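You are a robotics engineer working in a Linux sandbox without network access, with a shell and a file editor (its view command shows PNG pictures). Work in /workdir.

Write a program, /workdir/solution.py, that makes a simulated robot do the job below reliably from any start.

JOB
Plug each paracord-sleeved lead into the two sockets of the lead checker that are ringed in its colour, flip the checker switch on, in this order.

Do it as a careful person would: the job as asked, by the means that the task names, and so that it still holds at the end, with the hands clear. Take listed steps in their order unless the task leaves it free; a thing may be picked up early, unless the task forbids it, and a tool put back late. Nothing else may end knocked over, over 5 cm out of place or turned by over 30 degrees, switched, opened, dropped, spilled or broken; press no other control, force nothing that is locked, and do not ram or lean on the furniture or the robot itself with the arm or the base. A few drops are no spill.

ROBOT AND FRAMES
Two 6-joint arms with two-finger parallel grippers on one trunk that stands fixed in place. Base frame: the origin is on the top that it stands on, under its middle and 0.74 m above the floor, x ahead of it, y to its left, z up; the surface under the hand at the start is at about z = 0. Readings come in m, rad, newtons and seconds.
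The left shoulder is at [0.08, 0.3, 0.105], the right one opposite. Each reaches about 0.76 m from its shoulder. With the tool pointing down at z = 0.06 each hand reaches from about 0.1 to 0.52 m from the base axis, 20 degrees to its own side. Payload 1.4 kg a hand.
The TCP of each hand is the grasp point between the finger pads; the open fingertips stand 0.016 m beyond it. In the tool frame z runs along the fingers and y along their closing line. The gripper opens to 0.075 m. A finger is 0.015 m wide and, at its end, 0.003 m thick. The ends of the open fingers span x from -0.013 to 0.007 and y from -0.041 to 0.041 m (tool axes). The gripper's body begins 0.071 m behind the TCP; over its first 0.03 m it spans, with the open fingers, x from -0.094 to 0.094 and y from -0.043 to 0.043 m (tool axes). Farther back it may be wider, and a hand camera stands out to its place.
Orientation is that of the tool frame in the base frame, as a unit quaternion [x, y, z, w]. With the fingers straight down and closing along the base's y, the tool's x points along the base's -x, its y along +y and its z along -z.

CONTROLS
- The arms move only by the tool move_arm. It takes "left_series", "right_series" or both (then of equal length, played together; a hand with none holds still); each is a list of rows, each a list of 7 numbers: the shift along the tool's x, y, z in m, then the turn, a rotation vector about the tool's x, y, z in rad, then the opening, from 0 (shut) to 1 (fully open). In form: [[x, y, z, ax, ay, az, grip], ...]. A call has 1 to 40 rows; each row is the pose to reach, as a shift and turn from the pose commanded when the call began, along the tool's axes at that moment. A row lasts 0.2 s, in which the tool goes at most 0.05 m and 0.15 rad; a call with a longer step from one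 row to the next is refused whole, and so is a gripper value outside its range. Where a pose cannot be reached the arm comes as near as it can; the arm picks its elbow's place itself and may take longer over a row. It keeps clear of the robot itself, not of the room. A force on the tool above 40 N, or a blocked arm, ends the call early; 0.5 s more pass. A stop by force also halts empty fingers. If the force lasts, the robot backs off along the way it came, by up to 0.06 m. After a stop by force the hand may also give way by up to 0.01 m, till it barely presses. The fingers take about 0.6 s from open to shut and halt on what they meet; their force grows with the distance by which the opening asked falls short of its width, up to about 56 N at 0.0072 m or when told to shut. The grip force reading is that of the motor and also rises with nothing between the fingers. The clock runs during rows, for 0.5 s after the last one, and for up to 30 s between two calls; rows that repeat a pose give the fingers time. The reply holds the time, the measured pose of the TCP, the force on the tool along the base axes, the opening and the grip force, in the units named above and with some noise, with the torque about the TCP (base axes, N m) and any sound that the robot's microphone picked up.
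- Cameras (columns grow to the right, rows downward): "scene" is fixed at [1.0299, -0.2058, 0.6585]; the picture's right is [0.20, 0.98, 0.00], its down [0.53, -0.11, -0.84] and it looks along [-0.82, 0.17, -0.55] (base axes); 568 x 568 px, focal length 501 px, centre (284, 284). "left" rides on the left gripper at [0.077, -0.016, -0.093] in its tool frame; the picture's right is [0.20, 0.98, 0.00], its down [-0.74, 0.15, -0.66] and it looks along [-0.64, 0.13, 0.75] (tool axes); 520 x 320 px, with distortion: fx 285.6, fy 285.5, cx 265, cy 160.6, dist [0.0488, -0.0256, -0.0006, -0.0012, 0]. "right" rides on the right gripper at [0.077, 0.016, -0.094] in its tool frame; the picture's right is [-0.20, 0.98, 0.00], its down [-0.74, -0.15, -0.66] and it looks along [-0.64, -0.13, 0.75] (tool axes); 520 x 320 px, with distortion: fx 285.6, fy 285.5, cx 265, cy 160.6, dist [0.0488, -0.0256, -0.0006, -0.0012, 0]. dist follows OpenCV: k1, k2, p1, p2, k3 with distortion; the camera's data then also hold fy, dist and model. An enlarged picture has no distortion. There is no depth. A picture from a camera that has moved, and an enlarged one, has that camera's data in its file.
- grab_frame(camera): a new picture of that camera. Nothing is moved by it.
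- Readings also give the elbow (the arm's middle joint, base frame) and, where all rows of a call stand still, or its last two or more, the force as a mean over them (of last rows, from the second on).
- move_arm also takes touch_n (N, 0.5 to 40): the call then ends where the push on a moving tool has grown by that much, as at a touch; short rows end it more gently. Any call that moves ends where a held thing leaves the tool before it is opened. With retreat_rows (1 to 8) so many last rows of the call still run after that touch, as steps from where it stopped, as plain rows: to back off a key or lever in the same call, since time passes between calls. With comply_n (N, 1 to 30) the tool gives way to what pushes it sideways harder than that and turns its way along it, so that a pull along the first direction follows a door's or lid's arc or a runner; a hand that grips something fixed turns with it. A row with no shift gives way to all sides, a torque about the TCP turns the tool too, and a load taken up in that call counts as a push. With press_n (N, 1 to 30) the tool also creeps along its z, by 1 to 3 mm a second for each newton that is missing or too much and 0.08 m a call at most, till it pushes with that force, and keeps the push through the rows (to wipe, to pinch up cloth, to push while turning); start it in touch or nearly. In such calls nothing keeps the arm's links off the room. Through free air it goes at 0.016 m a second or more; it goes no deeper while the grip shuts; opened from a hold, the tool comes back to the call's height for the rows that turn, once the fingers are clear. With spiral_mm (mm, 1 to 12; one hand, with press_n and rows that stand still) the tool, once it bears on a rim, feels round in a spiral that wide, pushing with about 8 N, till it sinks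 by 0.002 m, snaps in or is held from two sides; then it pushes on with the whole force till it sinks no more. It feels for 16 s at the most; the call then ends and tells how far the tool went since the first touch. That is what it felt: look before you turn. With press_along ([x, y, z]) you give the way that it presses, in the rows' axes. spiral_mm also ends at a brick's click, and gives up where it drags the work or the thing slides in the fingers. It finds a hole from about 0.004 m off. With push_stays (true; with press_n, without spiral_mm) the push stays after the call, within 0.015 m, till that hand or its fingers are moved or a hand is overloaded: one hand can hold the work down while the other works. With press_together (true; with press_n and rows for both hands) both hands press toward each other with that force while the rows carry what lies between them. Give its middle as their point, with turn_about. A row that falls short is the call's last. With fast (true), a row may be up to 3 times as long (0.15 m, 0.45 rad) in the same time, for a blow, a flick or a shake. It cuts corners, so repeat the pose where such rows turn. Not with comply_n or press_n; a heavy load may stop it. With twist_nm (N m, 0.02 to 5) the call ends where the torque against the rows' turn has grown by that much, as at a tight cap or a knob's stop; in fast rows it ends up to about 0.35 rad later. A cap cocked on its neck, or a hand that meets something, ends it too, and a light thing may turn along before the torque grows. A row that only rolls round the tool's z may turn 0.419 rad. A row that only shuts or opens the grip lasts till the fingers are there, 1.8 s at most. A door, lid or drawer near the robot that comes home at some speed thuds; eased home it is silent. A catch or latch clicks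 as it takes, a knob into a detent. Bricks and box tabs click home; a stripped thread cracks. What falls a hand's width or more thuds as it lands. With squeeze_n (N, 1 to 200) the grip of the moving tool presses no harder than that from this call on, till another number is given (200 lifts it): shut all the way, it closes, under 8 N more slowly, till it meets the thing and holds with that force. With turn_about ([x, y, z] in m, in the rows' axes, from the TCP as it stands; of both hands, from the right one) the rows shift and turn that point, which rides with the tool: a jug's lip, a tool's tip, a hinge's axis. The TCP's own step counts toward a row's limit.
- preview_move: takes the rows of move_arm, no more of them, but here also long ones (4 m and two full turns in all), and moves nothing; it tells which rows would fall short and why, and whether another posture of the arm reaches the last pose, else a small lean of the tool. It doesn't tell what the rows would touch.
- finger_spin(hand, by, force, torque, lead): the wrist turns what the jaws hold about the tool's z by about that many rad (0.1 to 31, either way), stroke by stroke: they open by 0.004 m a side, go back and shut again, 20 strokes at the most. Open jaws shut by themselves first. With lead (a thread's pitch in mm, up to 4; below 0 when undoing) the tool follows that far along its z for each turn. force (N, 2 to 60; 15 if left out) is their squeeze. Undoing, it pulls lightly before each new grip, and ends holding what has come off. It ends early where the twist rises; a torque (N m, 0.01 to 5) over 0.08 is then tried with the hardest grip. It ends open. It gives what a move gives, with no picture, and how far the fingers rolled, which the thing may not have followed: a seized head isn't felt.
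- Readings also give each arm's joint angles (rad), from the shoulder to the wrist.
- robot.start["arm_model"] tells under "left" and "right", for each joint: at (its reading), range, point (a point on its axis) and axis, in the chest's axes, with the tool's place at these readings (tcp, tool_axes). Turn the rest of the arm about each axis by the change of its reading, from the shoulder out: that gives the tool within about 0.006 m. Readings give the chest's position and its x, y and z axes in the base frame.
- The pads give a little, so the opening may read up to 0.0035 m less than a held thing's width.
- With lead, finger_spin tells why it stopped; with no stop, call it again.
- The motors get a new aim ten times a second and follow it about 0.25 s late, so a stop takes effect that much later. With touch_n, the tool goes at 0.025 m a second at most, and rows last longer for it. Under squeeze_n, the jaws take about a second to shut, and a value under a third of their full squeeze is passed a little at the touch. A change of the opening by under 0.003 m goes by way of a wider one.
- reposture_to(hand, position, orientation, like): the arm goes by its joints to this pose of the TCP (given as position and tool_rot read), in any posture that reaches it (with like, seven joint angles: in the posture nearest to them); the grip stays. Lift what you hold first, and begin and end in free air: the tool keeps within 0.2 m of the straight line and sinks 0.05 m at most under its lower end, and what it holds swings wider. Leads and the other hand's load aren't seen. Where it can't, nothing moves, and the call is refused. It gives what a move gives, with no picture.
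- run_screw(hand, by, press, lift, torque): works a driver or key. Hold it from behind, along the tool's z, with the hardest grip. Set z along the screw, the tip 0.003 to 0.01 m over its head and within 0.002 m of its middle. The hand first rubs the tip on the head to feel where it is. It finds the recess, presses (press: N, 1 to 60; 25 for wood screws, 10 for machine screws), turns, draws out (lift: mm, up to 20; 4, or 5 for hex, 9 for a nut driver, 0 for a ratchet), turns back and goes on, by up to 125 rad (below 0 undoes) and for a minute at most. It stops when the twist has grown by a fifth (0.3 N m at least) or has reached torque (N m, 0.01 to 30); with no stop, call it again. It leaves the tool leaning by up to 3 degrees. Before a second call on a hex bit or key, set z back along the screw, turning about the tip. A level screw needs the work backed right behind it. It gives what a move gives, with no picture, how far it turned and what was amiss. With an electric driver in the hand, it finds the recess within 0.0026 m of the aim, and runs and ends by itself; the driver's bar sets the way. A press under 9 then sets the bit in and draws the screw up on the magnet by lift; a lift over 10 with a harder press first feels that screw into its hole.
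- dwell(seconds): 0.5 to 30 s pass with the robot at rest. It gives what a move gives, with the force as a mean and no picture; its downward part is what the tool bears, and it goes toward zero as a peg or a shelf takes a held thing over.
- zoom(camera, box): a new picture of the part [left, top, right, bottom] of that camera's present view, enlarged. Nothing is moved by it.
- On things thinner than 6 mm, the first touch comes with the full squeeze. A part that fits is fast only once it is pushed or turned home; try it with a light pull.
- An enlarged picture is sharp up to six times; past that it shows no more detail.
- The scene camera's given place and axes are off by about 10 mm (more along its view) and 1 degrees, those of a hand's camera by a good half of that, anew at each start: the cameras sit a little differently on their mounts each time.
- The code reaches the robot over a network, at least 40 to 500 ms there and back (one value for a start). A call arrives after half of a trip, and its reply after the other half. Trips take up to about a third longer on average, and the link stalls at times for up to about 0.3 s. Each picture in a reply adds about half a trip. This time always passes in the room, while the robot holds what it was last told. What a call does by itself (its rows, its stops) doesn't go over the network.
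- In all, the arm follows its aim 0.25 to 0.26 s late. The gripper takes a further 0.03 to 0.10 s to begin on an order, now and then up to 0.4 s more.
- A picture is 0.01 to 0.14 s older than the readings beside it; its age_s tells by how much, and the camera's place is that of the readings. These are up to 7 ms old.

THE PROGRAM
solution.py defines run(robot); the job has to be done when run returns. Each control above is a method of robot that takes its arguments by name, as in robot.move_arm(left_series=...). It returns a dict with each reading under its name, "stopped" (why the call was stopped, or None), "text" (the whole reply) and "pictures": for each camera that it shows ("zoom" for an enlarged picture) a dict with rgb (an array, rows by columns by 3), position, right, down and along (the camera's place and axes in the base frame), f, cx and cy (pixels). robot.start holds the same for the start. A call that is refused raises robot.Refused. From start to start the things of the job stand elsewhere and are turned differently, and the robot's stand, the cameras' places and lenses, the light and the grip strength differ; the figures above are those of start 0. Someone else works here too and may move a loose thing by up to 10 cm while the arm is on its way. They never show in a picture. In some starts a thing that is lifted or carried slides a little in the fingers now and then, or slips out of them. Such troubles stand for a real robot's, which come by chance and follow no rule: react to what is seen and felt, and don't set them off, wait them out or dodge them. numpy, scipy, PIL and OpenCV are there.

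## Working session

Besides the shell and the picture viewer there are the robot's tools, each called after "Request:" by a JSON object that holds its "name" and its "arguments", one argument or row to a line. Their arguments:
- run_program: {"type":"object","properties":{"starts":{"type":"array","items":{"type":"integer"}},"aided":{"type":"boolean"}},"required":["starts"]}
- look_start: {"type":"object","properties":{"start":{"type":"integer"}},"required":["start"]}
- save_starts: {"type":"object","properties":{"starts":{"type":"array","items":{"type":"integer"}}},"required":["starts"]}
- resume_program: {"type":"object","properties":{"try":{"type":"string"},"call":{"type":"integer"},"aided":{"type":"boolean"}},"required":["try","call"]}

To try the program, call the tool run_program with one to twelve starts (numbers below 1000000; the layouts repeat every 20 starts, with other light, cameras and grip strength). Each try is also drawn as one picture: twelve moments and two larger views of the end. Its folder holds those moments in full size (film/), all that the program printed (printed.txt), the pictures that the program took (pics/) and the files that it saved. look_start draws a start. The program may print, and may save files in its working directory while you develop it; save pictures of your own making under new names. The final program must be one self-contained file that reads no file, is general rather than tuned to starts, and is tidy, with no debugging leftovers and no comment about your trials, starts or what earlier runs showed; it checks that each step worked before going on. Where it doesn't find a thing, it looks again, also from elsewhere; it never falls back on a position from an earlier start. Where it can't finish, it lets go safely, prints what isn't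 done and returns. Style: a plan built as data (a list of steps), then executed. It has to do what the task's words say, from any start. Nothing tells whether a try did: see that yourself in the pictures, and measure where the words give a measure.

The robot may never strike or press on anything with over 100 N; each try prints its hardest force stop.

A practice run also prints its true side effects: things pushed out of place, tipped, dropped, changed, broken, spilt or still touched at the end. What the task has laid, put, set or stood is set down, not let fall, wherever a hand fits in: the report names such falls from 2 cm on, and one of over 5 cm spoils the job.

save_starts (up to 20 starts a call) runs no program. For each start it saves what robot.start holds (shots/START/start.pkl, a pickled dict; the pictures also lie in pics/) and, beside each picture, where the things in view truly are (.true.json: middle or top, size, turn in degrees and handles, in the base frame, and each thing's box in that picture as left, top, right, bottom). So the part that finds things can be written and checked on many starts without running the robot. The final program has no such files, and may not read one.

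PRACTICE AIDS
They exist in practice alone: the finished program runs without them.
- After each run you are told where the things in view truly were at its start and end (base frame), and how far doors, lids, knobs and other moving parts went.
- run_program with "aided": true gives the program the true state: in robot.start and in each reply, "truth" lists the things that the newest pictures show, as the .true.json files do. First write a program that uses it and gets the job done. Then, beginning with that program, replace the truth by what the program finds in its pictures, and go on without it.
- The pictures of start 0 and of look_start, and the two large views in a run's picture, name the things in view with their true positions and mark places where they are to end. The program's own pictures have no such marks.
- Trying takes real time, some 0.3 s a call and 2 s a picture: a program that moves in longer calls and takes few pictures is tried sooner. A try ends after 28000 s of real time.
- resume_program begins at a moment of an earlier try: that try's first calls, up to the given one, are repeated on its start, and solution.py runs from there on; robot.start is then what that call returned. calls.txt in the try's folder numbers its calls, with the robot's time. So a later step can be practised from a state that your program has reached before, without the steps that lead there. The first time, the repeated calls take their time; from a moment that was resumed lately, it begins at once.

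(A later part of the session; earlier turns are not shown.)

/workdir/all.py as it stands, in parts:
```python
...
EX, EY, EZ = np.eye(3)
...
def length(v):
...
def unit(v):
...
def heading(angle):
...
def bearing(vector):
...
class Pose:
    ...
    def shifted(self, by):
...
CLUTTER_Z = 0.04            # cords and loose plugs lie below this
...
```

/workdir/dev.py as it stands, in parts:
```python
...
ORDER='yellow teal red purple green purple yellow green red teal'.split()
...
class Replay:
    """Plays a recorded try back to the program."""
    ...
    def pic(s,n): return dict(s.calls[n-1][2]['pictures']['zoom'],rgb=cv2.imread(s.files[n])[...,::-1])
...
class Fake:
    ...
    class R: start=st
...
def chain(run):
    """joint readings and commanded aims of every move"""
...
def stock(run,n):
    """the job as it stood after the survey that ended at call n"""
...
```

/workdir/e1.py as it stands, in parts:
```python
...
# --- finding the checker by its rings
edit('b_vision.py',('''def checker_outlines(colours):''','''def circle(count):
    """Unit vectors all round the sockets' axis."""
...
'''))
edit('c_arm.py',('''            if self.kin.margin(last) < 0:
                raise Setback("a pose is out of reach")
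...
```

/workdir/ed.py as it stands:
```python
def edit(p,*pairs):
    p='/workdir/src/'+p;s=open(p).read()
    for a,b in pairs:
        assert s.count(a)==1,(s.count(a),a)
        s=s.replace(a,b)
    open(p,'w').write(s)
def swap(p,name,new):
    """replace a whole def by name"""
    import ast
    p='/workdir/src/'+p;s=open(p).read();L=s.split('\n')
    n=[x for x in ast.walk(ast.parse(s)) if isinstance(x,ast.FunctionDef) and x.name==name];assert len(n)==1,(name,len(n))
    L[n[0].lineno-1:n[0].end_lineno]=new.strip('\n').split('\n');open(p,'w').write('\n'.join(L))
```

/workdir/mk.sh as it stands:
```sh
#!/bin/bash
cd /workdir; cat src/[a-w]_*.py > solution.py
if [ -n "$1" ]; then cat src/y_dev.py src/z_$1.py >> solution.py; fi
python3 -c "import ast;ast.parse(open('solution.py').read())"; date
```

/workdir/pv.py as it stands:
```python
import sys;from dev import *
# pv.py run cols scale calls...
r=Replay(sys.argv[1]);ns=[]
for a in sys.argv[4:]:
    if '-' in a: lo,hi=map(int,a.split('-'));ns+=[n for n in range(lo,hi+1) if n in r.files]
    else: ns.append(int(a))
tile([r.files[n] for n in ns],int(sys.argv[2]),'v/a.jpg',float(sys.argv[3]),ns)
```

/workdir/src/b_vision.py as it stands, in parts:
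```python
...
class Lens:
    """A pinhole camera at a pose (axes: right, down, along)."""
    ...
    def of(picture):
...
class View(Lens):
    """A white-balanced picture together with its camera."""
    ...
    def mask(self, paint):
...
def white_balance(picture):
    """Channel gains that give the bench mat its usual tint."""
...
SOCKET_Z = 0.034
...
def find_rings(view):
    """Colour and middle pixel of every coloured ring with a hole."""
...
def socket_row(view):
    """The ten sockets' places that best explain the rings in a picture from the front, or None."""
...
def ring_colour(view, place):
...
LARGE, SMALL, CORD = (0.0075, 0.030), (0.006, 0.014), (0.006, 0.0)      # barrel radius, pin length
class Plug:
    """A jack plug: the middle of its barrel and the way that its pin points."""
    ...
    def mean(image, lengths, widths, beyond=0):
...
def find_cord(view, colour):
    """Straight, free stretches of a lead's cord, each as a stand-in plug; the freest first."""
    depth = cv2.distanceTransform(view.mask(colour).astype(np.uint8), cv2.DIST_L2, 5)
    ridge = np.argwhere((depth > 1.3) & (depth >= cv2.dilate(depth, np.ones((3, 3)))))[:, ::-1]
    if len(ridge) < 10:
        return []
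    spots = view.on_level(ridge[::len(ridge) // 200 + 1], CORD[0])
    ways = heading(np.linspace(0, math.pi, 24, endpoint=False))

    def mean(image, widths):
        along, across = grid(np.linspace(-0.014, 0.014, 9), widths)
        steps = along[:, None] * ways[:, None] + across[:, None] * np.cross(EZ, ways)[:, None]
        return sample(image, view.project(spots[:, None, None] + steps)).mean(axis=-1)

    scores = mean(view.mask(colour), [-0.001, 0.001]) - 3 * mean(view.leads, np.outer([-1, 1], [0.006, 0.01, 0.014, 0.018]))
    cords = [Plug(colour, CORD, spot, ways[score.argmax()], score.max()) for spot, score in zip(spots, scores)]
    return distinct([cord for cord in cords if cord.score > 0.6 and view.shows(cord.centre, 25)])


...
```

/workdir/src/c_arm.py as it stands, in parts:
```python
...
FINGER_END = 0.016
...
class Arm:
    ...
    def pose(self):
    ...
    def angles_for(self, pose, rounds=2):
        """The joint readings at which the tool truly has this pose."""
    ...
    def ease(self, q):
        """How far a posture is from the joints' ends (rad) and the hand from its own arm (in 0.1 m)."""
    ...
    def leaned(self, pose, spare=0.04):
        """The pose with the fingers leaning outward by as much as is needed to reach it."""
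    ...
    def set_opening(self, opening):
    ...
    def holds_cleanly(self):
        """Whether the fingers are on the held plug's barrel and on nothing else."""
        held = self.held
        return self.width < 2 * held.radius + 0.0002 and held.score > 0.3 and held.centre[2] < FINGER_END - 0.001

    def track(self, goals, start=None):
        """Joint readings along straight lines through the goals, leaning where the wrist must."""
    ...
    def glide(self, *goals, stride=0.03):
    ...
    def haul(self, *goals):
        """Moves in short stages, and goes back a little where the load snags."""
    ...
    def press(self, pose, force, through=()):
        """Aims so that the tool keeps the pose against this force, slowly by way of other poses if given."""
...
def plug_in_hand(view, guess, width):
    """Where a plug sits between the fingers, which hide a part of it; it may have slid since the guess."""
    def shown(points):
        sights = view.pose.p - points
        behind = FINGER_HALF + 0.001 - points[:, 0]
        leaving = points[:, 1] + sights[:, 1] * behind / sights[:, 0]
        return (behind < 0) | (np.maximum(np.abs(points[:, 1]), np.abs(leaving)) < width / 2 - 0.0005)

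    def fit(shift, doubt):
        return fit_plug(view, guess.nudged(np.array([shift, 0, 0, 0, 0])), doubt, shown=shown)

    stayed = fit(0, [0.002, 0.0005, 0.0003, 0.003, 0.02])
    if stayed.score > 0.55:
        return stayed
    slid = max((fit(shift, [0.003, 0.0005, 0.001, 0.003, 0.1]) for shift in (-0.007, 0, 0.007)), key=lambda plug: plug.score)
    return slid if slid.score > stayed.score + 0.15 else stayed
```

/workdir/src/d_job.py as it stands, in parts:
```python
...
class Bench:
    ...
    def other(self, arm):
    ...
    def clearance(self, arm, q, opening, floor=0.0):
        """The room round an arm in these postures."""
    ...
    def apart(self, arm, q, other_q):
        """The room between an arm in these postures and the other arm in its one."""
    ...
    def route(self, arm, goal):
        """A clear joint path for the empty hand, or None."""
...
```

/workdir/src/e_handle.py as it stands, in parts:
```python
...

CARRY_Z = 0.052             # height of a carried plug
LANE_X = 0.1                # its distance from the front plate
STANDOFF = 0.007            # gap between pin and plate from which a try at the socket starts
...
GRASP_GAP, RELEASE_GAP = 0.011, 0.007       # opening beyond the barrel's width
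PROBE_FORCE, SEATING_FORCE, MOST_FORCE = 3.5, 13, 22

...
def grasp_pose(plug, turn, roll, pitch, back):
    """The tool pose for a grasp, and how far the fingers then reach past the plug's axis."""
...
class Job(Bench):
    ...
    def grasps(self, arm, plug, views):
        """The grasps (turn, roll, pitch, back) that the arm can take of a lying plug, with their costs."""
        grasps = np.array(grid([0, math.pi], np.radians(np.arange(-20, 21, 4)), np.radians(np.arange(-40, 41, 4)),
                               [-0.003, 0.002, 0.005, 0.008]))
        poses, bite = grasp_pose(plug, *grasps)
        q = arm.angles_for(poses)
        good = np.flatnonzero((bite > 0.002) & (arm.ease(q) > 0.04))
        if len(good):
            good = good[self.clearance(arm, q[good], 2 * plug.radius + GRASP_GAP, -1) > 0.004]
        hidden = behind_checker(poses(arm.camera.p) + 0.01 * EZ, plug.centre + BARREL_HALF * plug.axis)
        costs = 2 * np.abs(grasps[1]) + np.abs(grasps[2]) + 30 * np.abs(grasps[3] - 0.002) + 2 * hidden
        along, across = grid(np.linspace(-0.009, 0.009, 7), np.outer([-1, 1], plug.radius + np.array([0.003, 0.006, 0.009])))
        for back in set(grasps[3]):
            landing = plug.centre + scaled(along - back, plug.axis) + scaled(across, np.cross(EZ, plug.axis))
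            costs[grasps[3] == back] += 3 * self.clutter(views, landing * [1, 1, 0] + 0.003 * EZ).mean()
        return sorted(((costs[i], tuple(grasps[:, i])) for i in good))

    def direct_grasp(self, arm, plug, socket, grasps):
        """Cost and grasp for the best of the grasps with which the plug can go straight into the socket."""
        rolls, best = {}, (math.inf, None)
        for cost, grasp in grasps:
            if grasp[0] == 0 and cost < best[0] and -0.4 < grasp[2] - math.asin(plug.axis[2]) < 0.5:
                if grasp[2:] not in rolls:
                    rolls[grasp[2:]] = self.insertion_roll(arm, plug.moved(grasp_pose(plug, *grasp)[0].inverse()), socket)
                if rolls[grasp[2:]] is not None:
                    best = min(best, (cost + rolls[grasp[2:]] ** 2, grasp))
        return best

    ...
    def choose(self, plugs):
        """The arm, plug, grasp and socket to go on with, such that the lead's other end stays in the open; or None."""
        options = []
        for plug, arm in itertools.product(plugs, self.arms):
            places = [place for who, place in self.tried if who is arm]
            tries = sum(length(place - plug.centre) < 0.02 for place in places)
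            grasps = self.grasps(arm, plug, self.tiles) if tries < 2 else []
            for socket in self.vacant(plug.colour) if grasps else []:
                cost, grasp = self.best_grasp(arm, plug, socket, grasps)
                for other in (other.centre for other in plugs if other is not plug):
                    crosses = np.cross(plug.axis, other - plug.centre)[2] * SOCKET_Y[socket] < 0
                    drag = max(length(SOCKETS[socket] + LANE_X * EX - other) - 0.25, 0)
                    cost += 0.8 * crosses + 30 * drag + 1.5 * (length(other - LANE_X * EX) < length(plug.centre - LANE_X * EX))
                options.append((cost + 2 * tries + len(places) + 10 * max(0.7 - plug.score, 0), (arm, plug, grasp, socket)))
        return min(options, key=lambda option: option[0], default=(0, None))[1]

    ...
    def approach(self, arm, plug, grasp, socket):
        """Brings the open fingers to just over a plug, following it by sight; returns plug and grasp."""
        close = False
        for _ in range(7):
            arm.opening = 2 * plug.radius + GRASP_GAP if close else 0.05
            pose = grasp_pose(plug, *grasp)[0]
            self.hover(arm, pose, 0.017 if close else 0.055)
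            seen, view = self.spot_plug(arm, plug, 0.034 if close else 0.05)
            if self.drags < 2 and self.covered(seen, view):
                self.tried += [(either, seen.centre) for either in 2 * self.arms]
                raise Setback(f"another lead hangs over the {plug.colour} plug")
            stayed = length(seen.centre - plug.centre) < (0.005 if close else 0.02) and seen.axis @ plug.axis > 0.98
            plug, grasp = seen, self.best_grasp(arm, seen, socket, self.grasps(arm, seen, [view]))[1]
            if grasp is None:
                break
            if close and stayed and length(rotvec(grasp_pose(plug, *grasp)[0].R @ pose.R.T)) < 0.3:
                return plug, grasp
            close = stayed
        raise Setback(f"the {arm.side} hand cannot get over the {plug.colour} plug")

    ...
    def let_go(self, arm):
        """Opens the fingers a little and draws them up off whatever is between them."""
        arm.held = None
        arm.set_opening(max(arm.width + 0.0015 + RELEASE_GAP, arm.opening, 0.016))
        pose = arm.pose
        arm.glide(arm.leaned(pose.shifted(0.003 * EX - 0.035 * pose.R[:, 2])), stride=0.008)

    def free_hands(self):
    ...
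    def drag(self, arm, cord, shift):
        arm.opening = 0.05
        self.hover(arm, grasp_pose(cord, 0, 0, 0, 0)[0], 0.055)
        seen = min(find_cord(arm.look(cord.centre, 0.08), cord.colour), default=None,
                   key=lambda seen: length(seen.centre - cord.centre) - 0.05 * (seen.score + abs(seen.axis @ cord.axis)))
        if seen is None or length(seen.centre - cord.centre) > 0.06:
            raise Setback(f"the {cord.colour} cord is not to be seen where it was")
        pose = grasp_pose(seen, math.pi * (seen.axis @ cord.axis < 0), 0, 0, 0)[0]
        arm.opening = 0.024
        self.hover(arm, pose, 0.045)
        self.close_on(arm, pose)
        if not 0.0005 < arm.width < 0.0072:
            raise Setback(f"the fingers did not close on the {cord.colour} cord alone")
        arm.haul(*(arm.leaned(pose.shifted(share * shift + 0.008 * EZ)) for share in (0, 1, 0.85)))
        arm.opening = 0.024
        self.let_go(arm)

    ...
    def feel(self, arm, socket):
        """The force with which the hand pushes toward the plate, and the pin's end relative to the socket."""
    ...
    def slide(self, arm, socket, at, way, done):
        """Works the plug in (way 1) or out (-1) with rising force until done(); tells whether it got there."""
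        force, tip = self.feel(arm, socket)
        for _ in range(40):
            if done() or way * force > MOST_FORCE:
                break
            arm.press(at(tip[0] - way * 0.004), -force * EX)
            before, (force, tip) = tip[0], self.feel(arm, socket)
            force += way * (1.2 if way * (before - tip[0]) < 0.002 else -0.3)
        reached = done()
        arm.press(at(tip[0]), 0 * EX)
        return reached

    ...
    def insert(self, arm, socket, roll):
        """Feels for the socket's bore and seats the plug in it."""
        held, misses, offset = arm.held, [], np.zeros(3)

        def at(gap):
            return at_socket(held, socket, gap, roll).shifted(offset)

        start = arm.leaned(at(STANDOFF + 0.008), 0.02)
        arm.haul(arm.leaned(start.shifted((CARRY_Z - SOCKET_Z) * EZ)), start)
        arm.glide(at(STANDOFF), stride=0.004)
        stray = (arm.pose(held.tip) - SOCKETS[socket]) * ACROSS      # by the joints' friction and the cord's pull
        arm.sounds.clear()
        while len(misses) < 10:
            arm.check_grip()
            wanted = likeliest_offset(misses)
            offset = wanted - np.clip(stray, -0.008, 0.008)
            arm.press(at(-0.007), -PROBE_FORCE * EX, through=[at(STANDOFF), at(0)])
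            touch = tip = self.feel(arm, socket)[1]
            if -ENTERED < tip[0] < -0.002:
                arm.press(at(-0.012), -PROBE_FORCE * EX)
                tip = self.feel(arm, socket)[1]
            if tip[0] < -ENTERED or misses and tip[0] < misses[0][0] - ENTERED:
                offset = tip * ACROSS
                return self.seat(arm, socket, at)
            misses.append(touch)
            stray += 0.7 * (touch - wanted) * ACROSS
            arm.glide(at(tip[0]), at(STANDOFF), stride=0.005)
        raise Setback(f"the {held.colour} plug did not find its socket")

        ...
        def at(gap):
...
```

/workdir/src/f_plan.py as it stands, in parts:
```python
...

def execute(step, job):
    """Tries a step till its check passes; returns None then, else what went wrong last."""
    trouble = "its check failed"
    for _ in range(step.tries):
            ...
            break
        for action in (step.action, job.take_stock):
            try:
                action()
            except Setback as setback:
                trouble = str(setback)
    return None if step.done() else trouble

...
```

View /workdir/runs/012_start15/film.png

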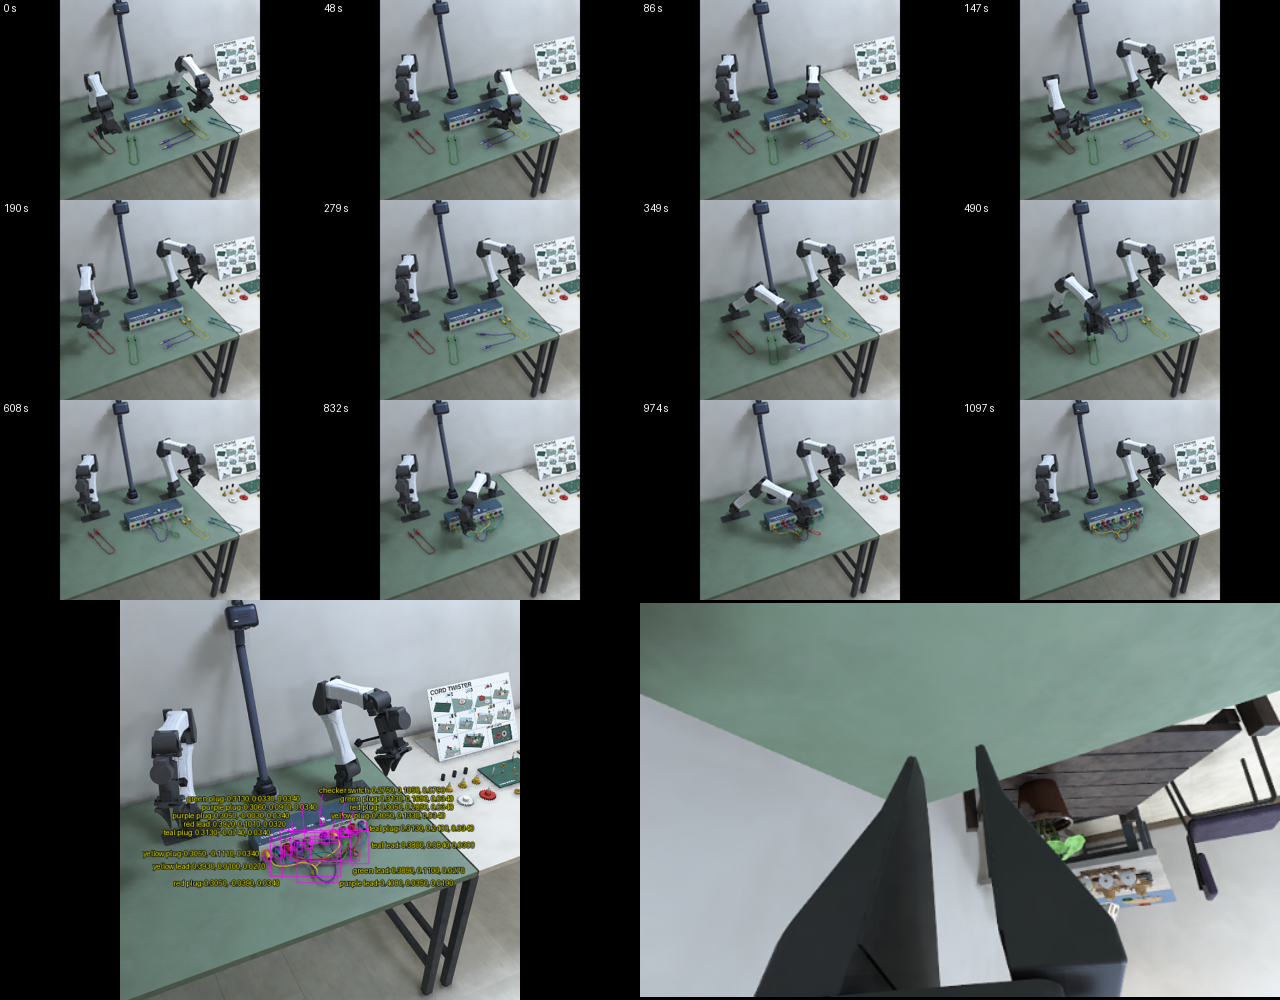

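```bash
cd /workdir && cat > t51.py <<'E'
from dev import *
for a in chain('012_start15'):
    if 552<=a.i<=578: print(a.i,a.side[0],(a.pose.p*1000).round(),'yaw',np.degrees(bearing(a.pose.R[:,0])).round(),'F',a.force.round(1),'w',round(a.width*1000,1),a.rep.get('heard'))
import time
for d in sorted(glob.glob('runs/01[12]_*')):
    r=Replay(d.split('/')[-1]);g=white_balance(r.start['pictures']['scene']);L=Lens.of(r.start['pictures']['scene'])
    for n in ([4,5,6] if '22' in d else [4]):
        v=View(r.pic(n),g);v.pose=L.pose;t=time.time();p=socket_row(v)
        print(d[5:],len(find_rings(v)),None if p is None else (p.mean(0).round(3),round(length(p[-1]-p[0])/0.352,3),[ring_colour(v,x) for x in p]==ORDER),round(time.time()-t,2),L.pose.p.round(2))
E
python3 t51.py; python3 pv.py 012_start15 2 0.9 544 545 579 580
```

```text
552 r [ 149. -241.   18.] yaw -90.0 F [ 0.6 -0.   0. ] w 25.6 None
553 r [ 149. -241.   18.] yaw -90.0 F [-1.  -0.6  0.6] w 13.9 None
554 r [ 150. -241.   26.] yaw -90.0 F [ 0.3  1.2 -0.6] w 13.7 None
556 r [ 150. -240.   51.] yaw -90.0 F [ 0.1 -0.2 -1.2] w 13.7 None
557 r [ 146. -212.   64.] yaw -98.0 F [ 1.6  0.9 -0.2] w 13.7 None
558 r [ 141. -173.   62.] yaw -108.0 F [-2.7 -1.3 -1.2] w 13.7 None
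559 r [ 134. -135.   62.] yaw -118.0 F [ 1.5 -0.   0.8] w 13.7 None
560 r [129. -97.  63.] yaw -128.0 F [ 0.4 -1.   0.1] w 13.7 None
561 r [123. -60.  62.] yaw -138.0 F [ 2.9  0.4 -0.6] w 13.7 None
562 r [117. -24.  59.] yaw -148.0 F [ 0.3 -1.9  0.5] w 13.7 None
563 r [106.  -4.  52.] yaw -156.0 F [ -3.2 -11.2  -0.3] w 13.7 None
564 r [125. -50.  61.] yaw -138.0 F [-1.6 -1.1 -0.4] w 13.7 None
565 r [127. -74.  61.] yaw -141.0 F [ 3.8  1.5 -0.3] w 13.7 None
566 r [ 127. -113.   61.] yaw -144.0 F [2.1 1.4 0. ] w 13.7 None
567 r [ 132. -153.   61.] yaw -147.0 F [ 2.2  0.3 -0.1] w 13.7 None
568 r [ 134. -191.   61.] yaw -150.0 F [ 1.7  0.5 -0.2] w 13.7 None
569 r [ 136. -228.   63.] yaw -154.0 F [ 1.8  0.4 -0.2] w 13.7 None
570 r [ 140. -268.   61.] yaw -157.0 F [ 1.8  0.6 -0.9] w 13.7 None
571 r [ 142. -296.   62.] yaw -160.0 F [-0.4  0.6 -0.2] w 13.7 None
572 r [ 140. -297.   21.] yaw -160.0 F [-0.3 -0.1 -0.1] w 13.7 None
573 r [ 140. -298.   21.] yaw -160.0 F [-0.5 -0.   1.1] w 22.3 None
574 r [ 142. -297.   54.] yaw -160.0 F [ 0.1  0.2 -1.5] w 22.3 None
575 r [ 143. -298.   76.] yaw -160.0 F [ 0.1 -0.  -1.7] w 22.3 None
576 r [ 142. -298.  109.] yaw -160.0 F [-1.3  0.5 -1.4] w 22.3 None
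577 r [ -64. -433.  202.] yaw 160.0 F [ 0.2 -0.5 -0.7] w 21.9 thud
011_start1 10 (array([ 0.28, -0.06,  0.03]), np.float64(1.0), True) 0.06 [ 1.44 -0.3   1.32]
011_start2 10 (array([0.24, 0.06, 0.03]), np.float64(1.03), True) 0.07 [ 1.67 -0.26  1.05]
011_start3 10 (array([ 0.23, -0.05,  0.03]), np.float64(1.001), True) 0.07 [1.28 0.15 1.53]
011_start4 10 (array([ 0.28, -0.06,  0.03]), np.float64(0.976), True) 0.05 [ 1.54 -0.2   1.24]
011_start5 10 (array([0.25, 0.  , 0.03]), np.float64(0.989), True) 0.06 [ 1.02 -0.39  0.46]
011_start6 10 (array([ 0.26, -0.03,  0.03]), np.float64(1.005), True) 0.05 [ 1.23 -0.36  0.93]
011_start7 10 (array([0.25, 0.  , 0.03]), np.float64(0.996), True) 0.06 [ 0.96 -0.43  0.67]
011_start8 10 (array([ 0.24, -0.02,  0.03]), np.float64(1.015), True) 0.06 [ 1.26 -0.3   1.  ]
012_start10 10 (array([ 0.22, -0.05,  0.03]), np.float64(1.025), True) 0.07 [1.36 0.18 0.87]
012_start11 10 (array([ 0.22, -0.02,  0.03]), np.float64(1.019), True) 0.05 [ 1.19 -0.46  0.96]
012_start12 10 (array([ 0.27, -0.05,  0.03]), np.float64(0.982), True) 0.05 [ 0.97 -0.04  0.71]
012_start14 10 (array([ 0.28, -0.05,  0.03]), np.float64(0.962), True) 0.05 [ 0.94 -0.37  0.74]
012_start15 10 (array([0.33, 0.04, 0.03]), np.float64(0.976), True) 0.05 [ 1.57 -0.5   1.26]
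012_start16 10 (array([ 0.26, -0.04,  0.03]), np.float64(0.999), True) 0.04 [ 1.02 -0.04  0.74]
012_start17 10 (array([ 0.2 , -0.04,  0.03]), np.float64(1.032), True) 0.04 [ 1.57 -0.66  1.05]
012_start18 10 (array([ 0.26, -0.06,  0.03]), np.float64(0.986), True) 0.05 [ 0.91 -0.25  0.79]
012_start19 10 (array([ 0.26, -0.04,  0.03]), np.float64(0.996), True) 0.05 [ 1.31 -0.07  1.47]
012_start22 8 (array([0.39, 0.09, 0.03]), np.float64(0.944), False) 0.04 [1.45 0.39 0.47]
012_start22 9 (array([0.39, 0.09, 0.03]), np.float64(0.945), True) 0.05 [1.45 0.39 0.47]
012_start22 7 (array([0.39, 0.09, 0.03]), np.float64(0.946), False) 0.05 [1.45 0.39 0.47]
012_start33 10 (array([ 0.21, -0.01,  0.03]), np.float64(1.015), True) 0.04 [1.11 0.39 1.08]
012_start9 10 (array([ 0.28, -0.01,  0.03]), np.float64(0.98), True) 0.07 [ 1.19 -0.29  1.05]
```

View /workdir/v/a.jpg

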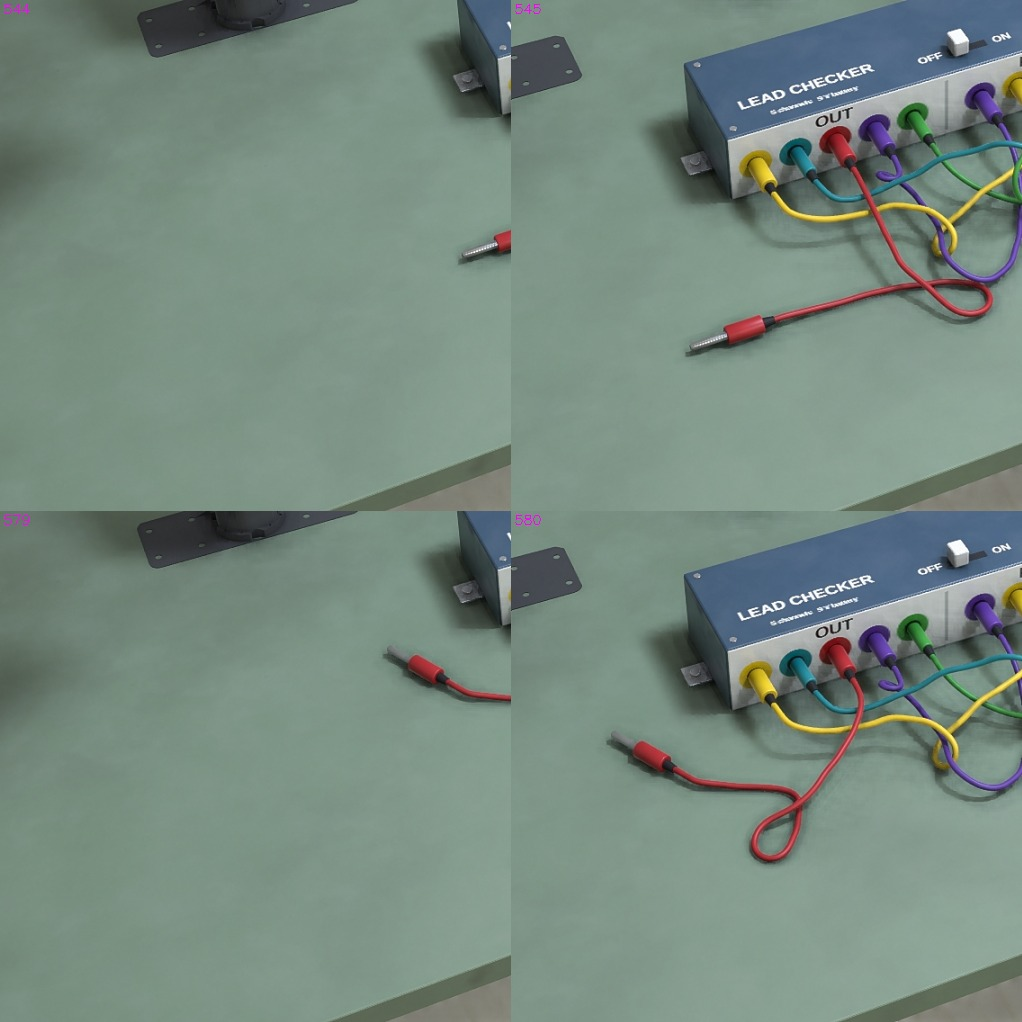

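```bash
cd /workdir && cat > e2.py <<'E'
from ed import *
edit('e_handle.py',('CARRY_Z = 0.052             #','CARRY_Z = 0.09              #'),
('''        start = arm.leaned(at(STANDOFF + 0.008), 0.02)
        arm.haul(arm.leaned(start.shifted((CARRY_Z - SOCKET_Z) * EZ)), start)
        arm.glide(at(STANDOFF), stride=0.004)
''','''        arm.haul(*(arm.leaned(at(STANDOFF).shifted(up * EZ), 0.02) for up in (CARRY_Z - SOCKET_Z, 0)))
        arm.glide(arm.leaned(at(STANDOFF + 0.008), 0.02), at(STANDOFF), stride=0.004)
'''),
('''        force, tip = self.feel(arm, socket)
        for _ in range(40):
            if done() or way * force > MOST_FORCE:
                break
            arm.press(at(tip[0] - way * 0.004), -force * EX)
            before, (force, tip) = tip[0], self.feel(arm, socket)
            force += way * (1.2 if way * (before - tip[0]) < 0.002 else -0.3)
        reached = done()
        arm.press(at(tip[0]), 0 * EX)
''','''        force, tip = self.feel(arm, socket)
        depths = [tip[0]]
        while not done() and way * force < MOST_FORCE and (len(depths) < 10 or way * (depths[-10] - depths[-1]) > 0.003):
            arm.press(at(depths[-1] - way * 0.004), -force * EX)
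            force, tip = self.feel(arm, socket)
            depths.append(tip[0])
            force += way * (1.2 if way * (depths[-2] - depths[-1]) < 0.002 else -0.3)
        reached = done()
        arm.press(at(depths[-1]), 0 * EX)
'''),
('''        arm.glide(arm.leaned(pose.shifted(0.003 * EX - 0.035 * pose.R[:, 2])), stride=0.008)
''','''        arm.glide(arm.leaned(pose.shifted(0.003 * EX - 0.03 * pose.R[:, 2])), stride=0.008)
        if self.clearance(arm, arm.q, WIDE) > 0.002:
            arm.set_opening(WIDE)
'''),
('''"""Opens the fingers a little and draws them up off whatever is between them."""''','''"""Opens the fingers a little, draws them up off whatever is between them, and opens them wider."""'''),
('''PROBE_FORCE, SEATING''','''WIDE = 0.05                 # opening on the way to and from a plug
PROBE_FORCE, SEATING'''),
('GRASP_GAP if close else 0.05','GRASP_GAP if close else WIDE'),('arm.opening = 0.05\n','arm.opening = WIDE\n'),
('''        costs = 2 * np.abs(grasps[1]) + np.abs(grasps[2]) + 30 * np.abs(grasps[3] - 0.002) + 2 * hidden
''','''        costs = (2 * np.abs(grasps[1]) + np.abs(grasps[2]) + 30 * np.abs(grasps[3] - 0.002) + 2 * hidden
                 + 300 * np.maximum(0.004 - bite, 0))
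'''),
('-0.4 < grasp[2] - math.asin(plug.axis[2]) < 0.5','abs(grasp[2] - math.asin(plug.axis[2])) < 0.37'),
('30 * drag + 1.5 *','30 * drag + 2.2 *'))
edit('c_arm.py',('held.centre[2] < FINGER_END - 0.001','held.centre[2] < FINGER_END'),('0.0003, 0.003, 0.02])','0.0003, 0.003, 0.006])'))
edit('f_plan.py',('''        for action in (step.action, job.take_stock):
            try:
                action()
            except Setback as setback:
                trouble = str(setback)
''','''        trouble = attempt(step.action, 1) or trouble
        trouble = attempt(job.take_stock, 3) or trouble
'''),('''def execute(step, job):''','''def attempt(action, tries):
    """Runs an action till it gets through; returns None then, else what went wrong last."""
    for _ in range(tries):
        try:
            action()
            return None
        except Setback as setback:
            trouble = str(setback)
    return trouble


def execute(step, job):'''))
E
python3 e2.py; cat > t52.py <<'E'
from dev import *
r,b=stock('012_start10',414);arm=b.arms[0]
cord=Plug('teal',CORD,[.0776,-.0055,.006],heading(np.radians(-135)))
pose=grasp_pose(cord,0,0,0,0)[0];arm.opening=0.05
goal=arm.leaned(pose.shifted(0.055*unit(EZ-pose.R[:,2])));here=arm.pose
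print(arm.q,arm.angles_for(goal),arm.ease(arm.angles_for(goal)),arm.kin.low,arm.kin.high)
for level,back in ((0.17,0),(0.17,0.2),(.24,0),(.24,.3)):
    stops = [arm.leaned(pose.shifted(max(level - pose.p[2], 0) * EZ + back * (arm.base - pose.p) * [1, 1, 0])) for pose in (here, goal)]
    try: angles=arm.track(stops+[goal])
    except Setback as e: print(e);continue
    rooms = np.array([b.clearance(arm, angles, arm.opening, -1), b.apart(arm, angles, b.other(arm).q),b.clearance(arm, angles, arm.opening, CLUTTER_Z), arm.ease(angles) + 0.051])
    print(level,back,rooms.min(1),rooms.argmin(1),len(angles),rooms[:,-1])
print(b.route(arm,goal) is not None)
E
python3 t52.py
```

```text
[ 0.35 -0.48  0.32 -0.28 -0.    0.01] [-0.78  0.66 -0.42 -0.22 -0.03  1.58] 0.1807905205252978 [-3.02 -1.54 -1.54 -3.11 -1.54 -2.06] [ 2.58  2.06  1.48 -0.03  1.54  2.06]
0.17 0 [0.03 0.2  0.02 0.09] [56 47 56 45] 57 [0.03 0.21 0.02 0.23]
0.17 0.2 [0.03 0.21 0.02 0.09] [55 53 55 40] 56 [0.03 0.21 0.02 0.23]
0.24 0 [0.03 0.2  0.02 0.11] [66 58 66 48] 67 [0.03 0.21 0.02 0.23]
0.24 0.3 [0.03 0.21 0.02 0.06] [62 60 62 16] 63 [0.03 0.21 0.02 0.23]
True
```

```bash
cd /workdir && python3 - <<'E'
from ed import *
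edit('b_vision.py',('''    scores = mean(view.mask(colour), [-0.001, 0.001]) - 3 * mean(view.leads, np.outer([-1, 1], [0.006, 0.01, 0.014, 0.018]))
''','''    beside = np.outer([-1, 1], [0.005, 0.009, 0.013, 0.018])
    scores = mean(view.mask(colour), [-0.001, 0.001]) - 3 * mean(view.leads, beside)
'''))
E
./mk.sh && python3 undef.py; ./mk.sh exp4
```

```text
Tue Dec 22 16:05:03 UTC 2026
unused globals {'run'}
unused attrs set() []
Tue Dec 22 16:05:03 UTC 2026
```

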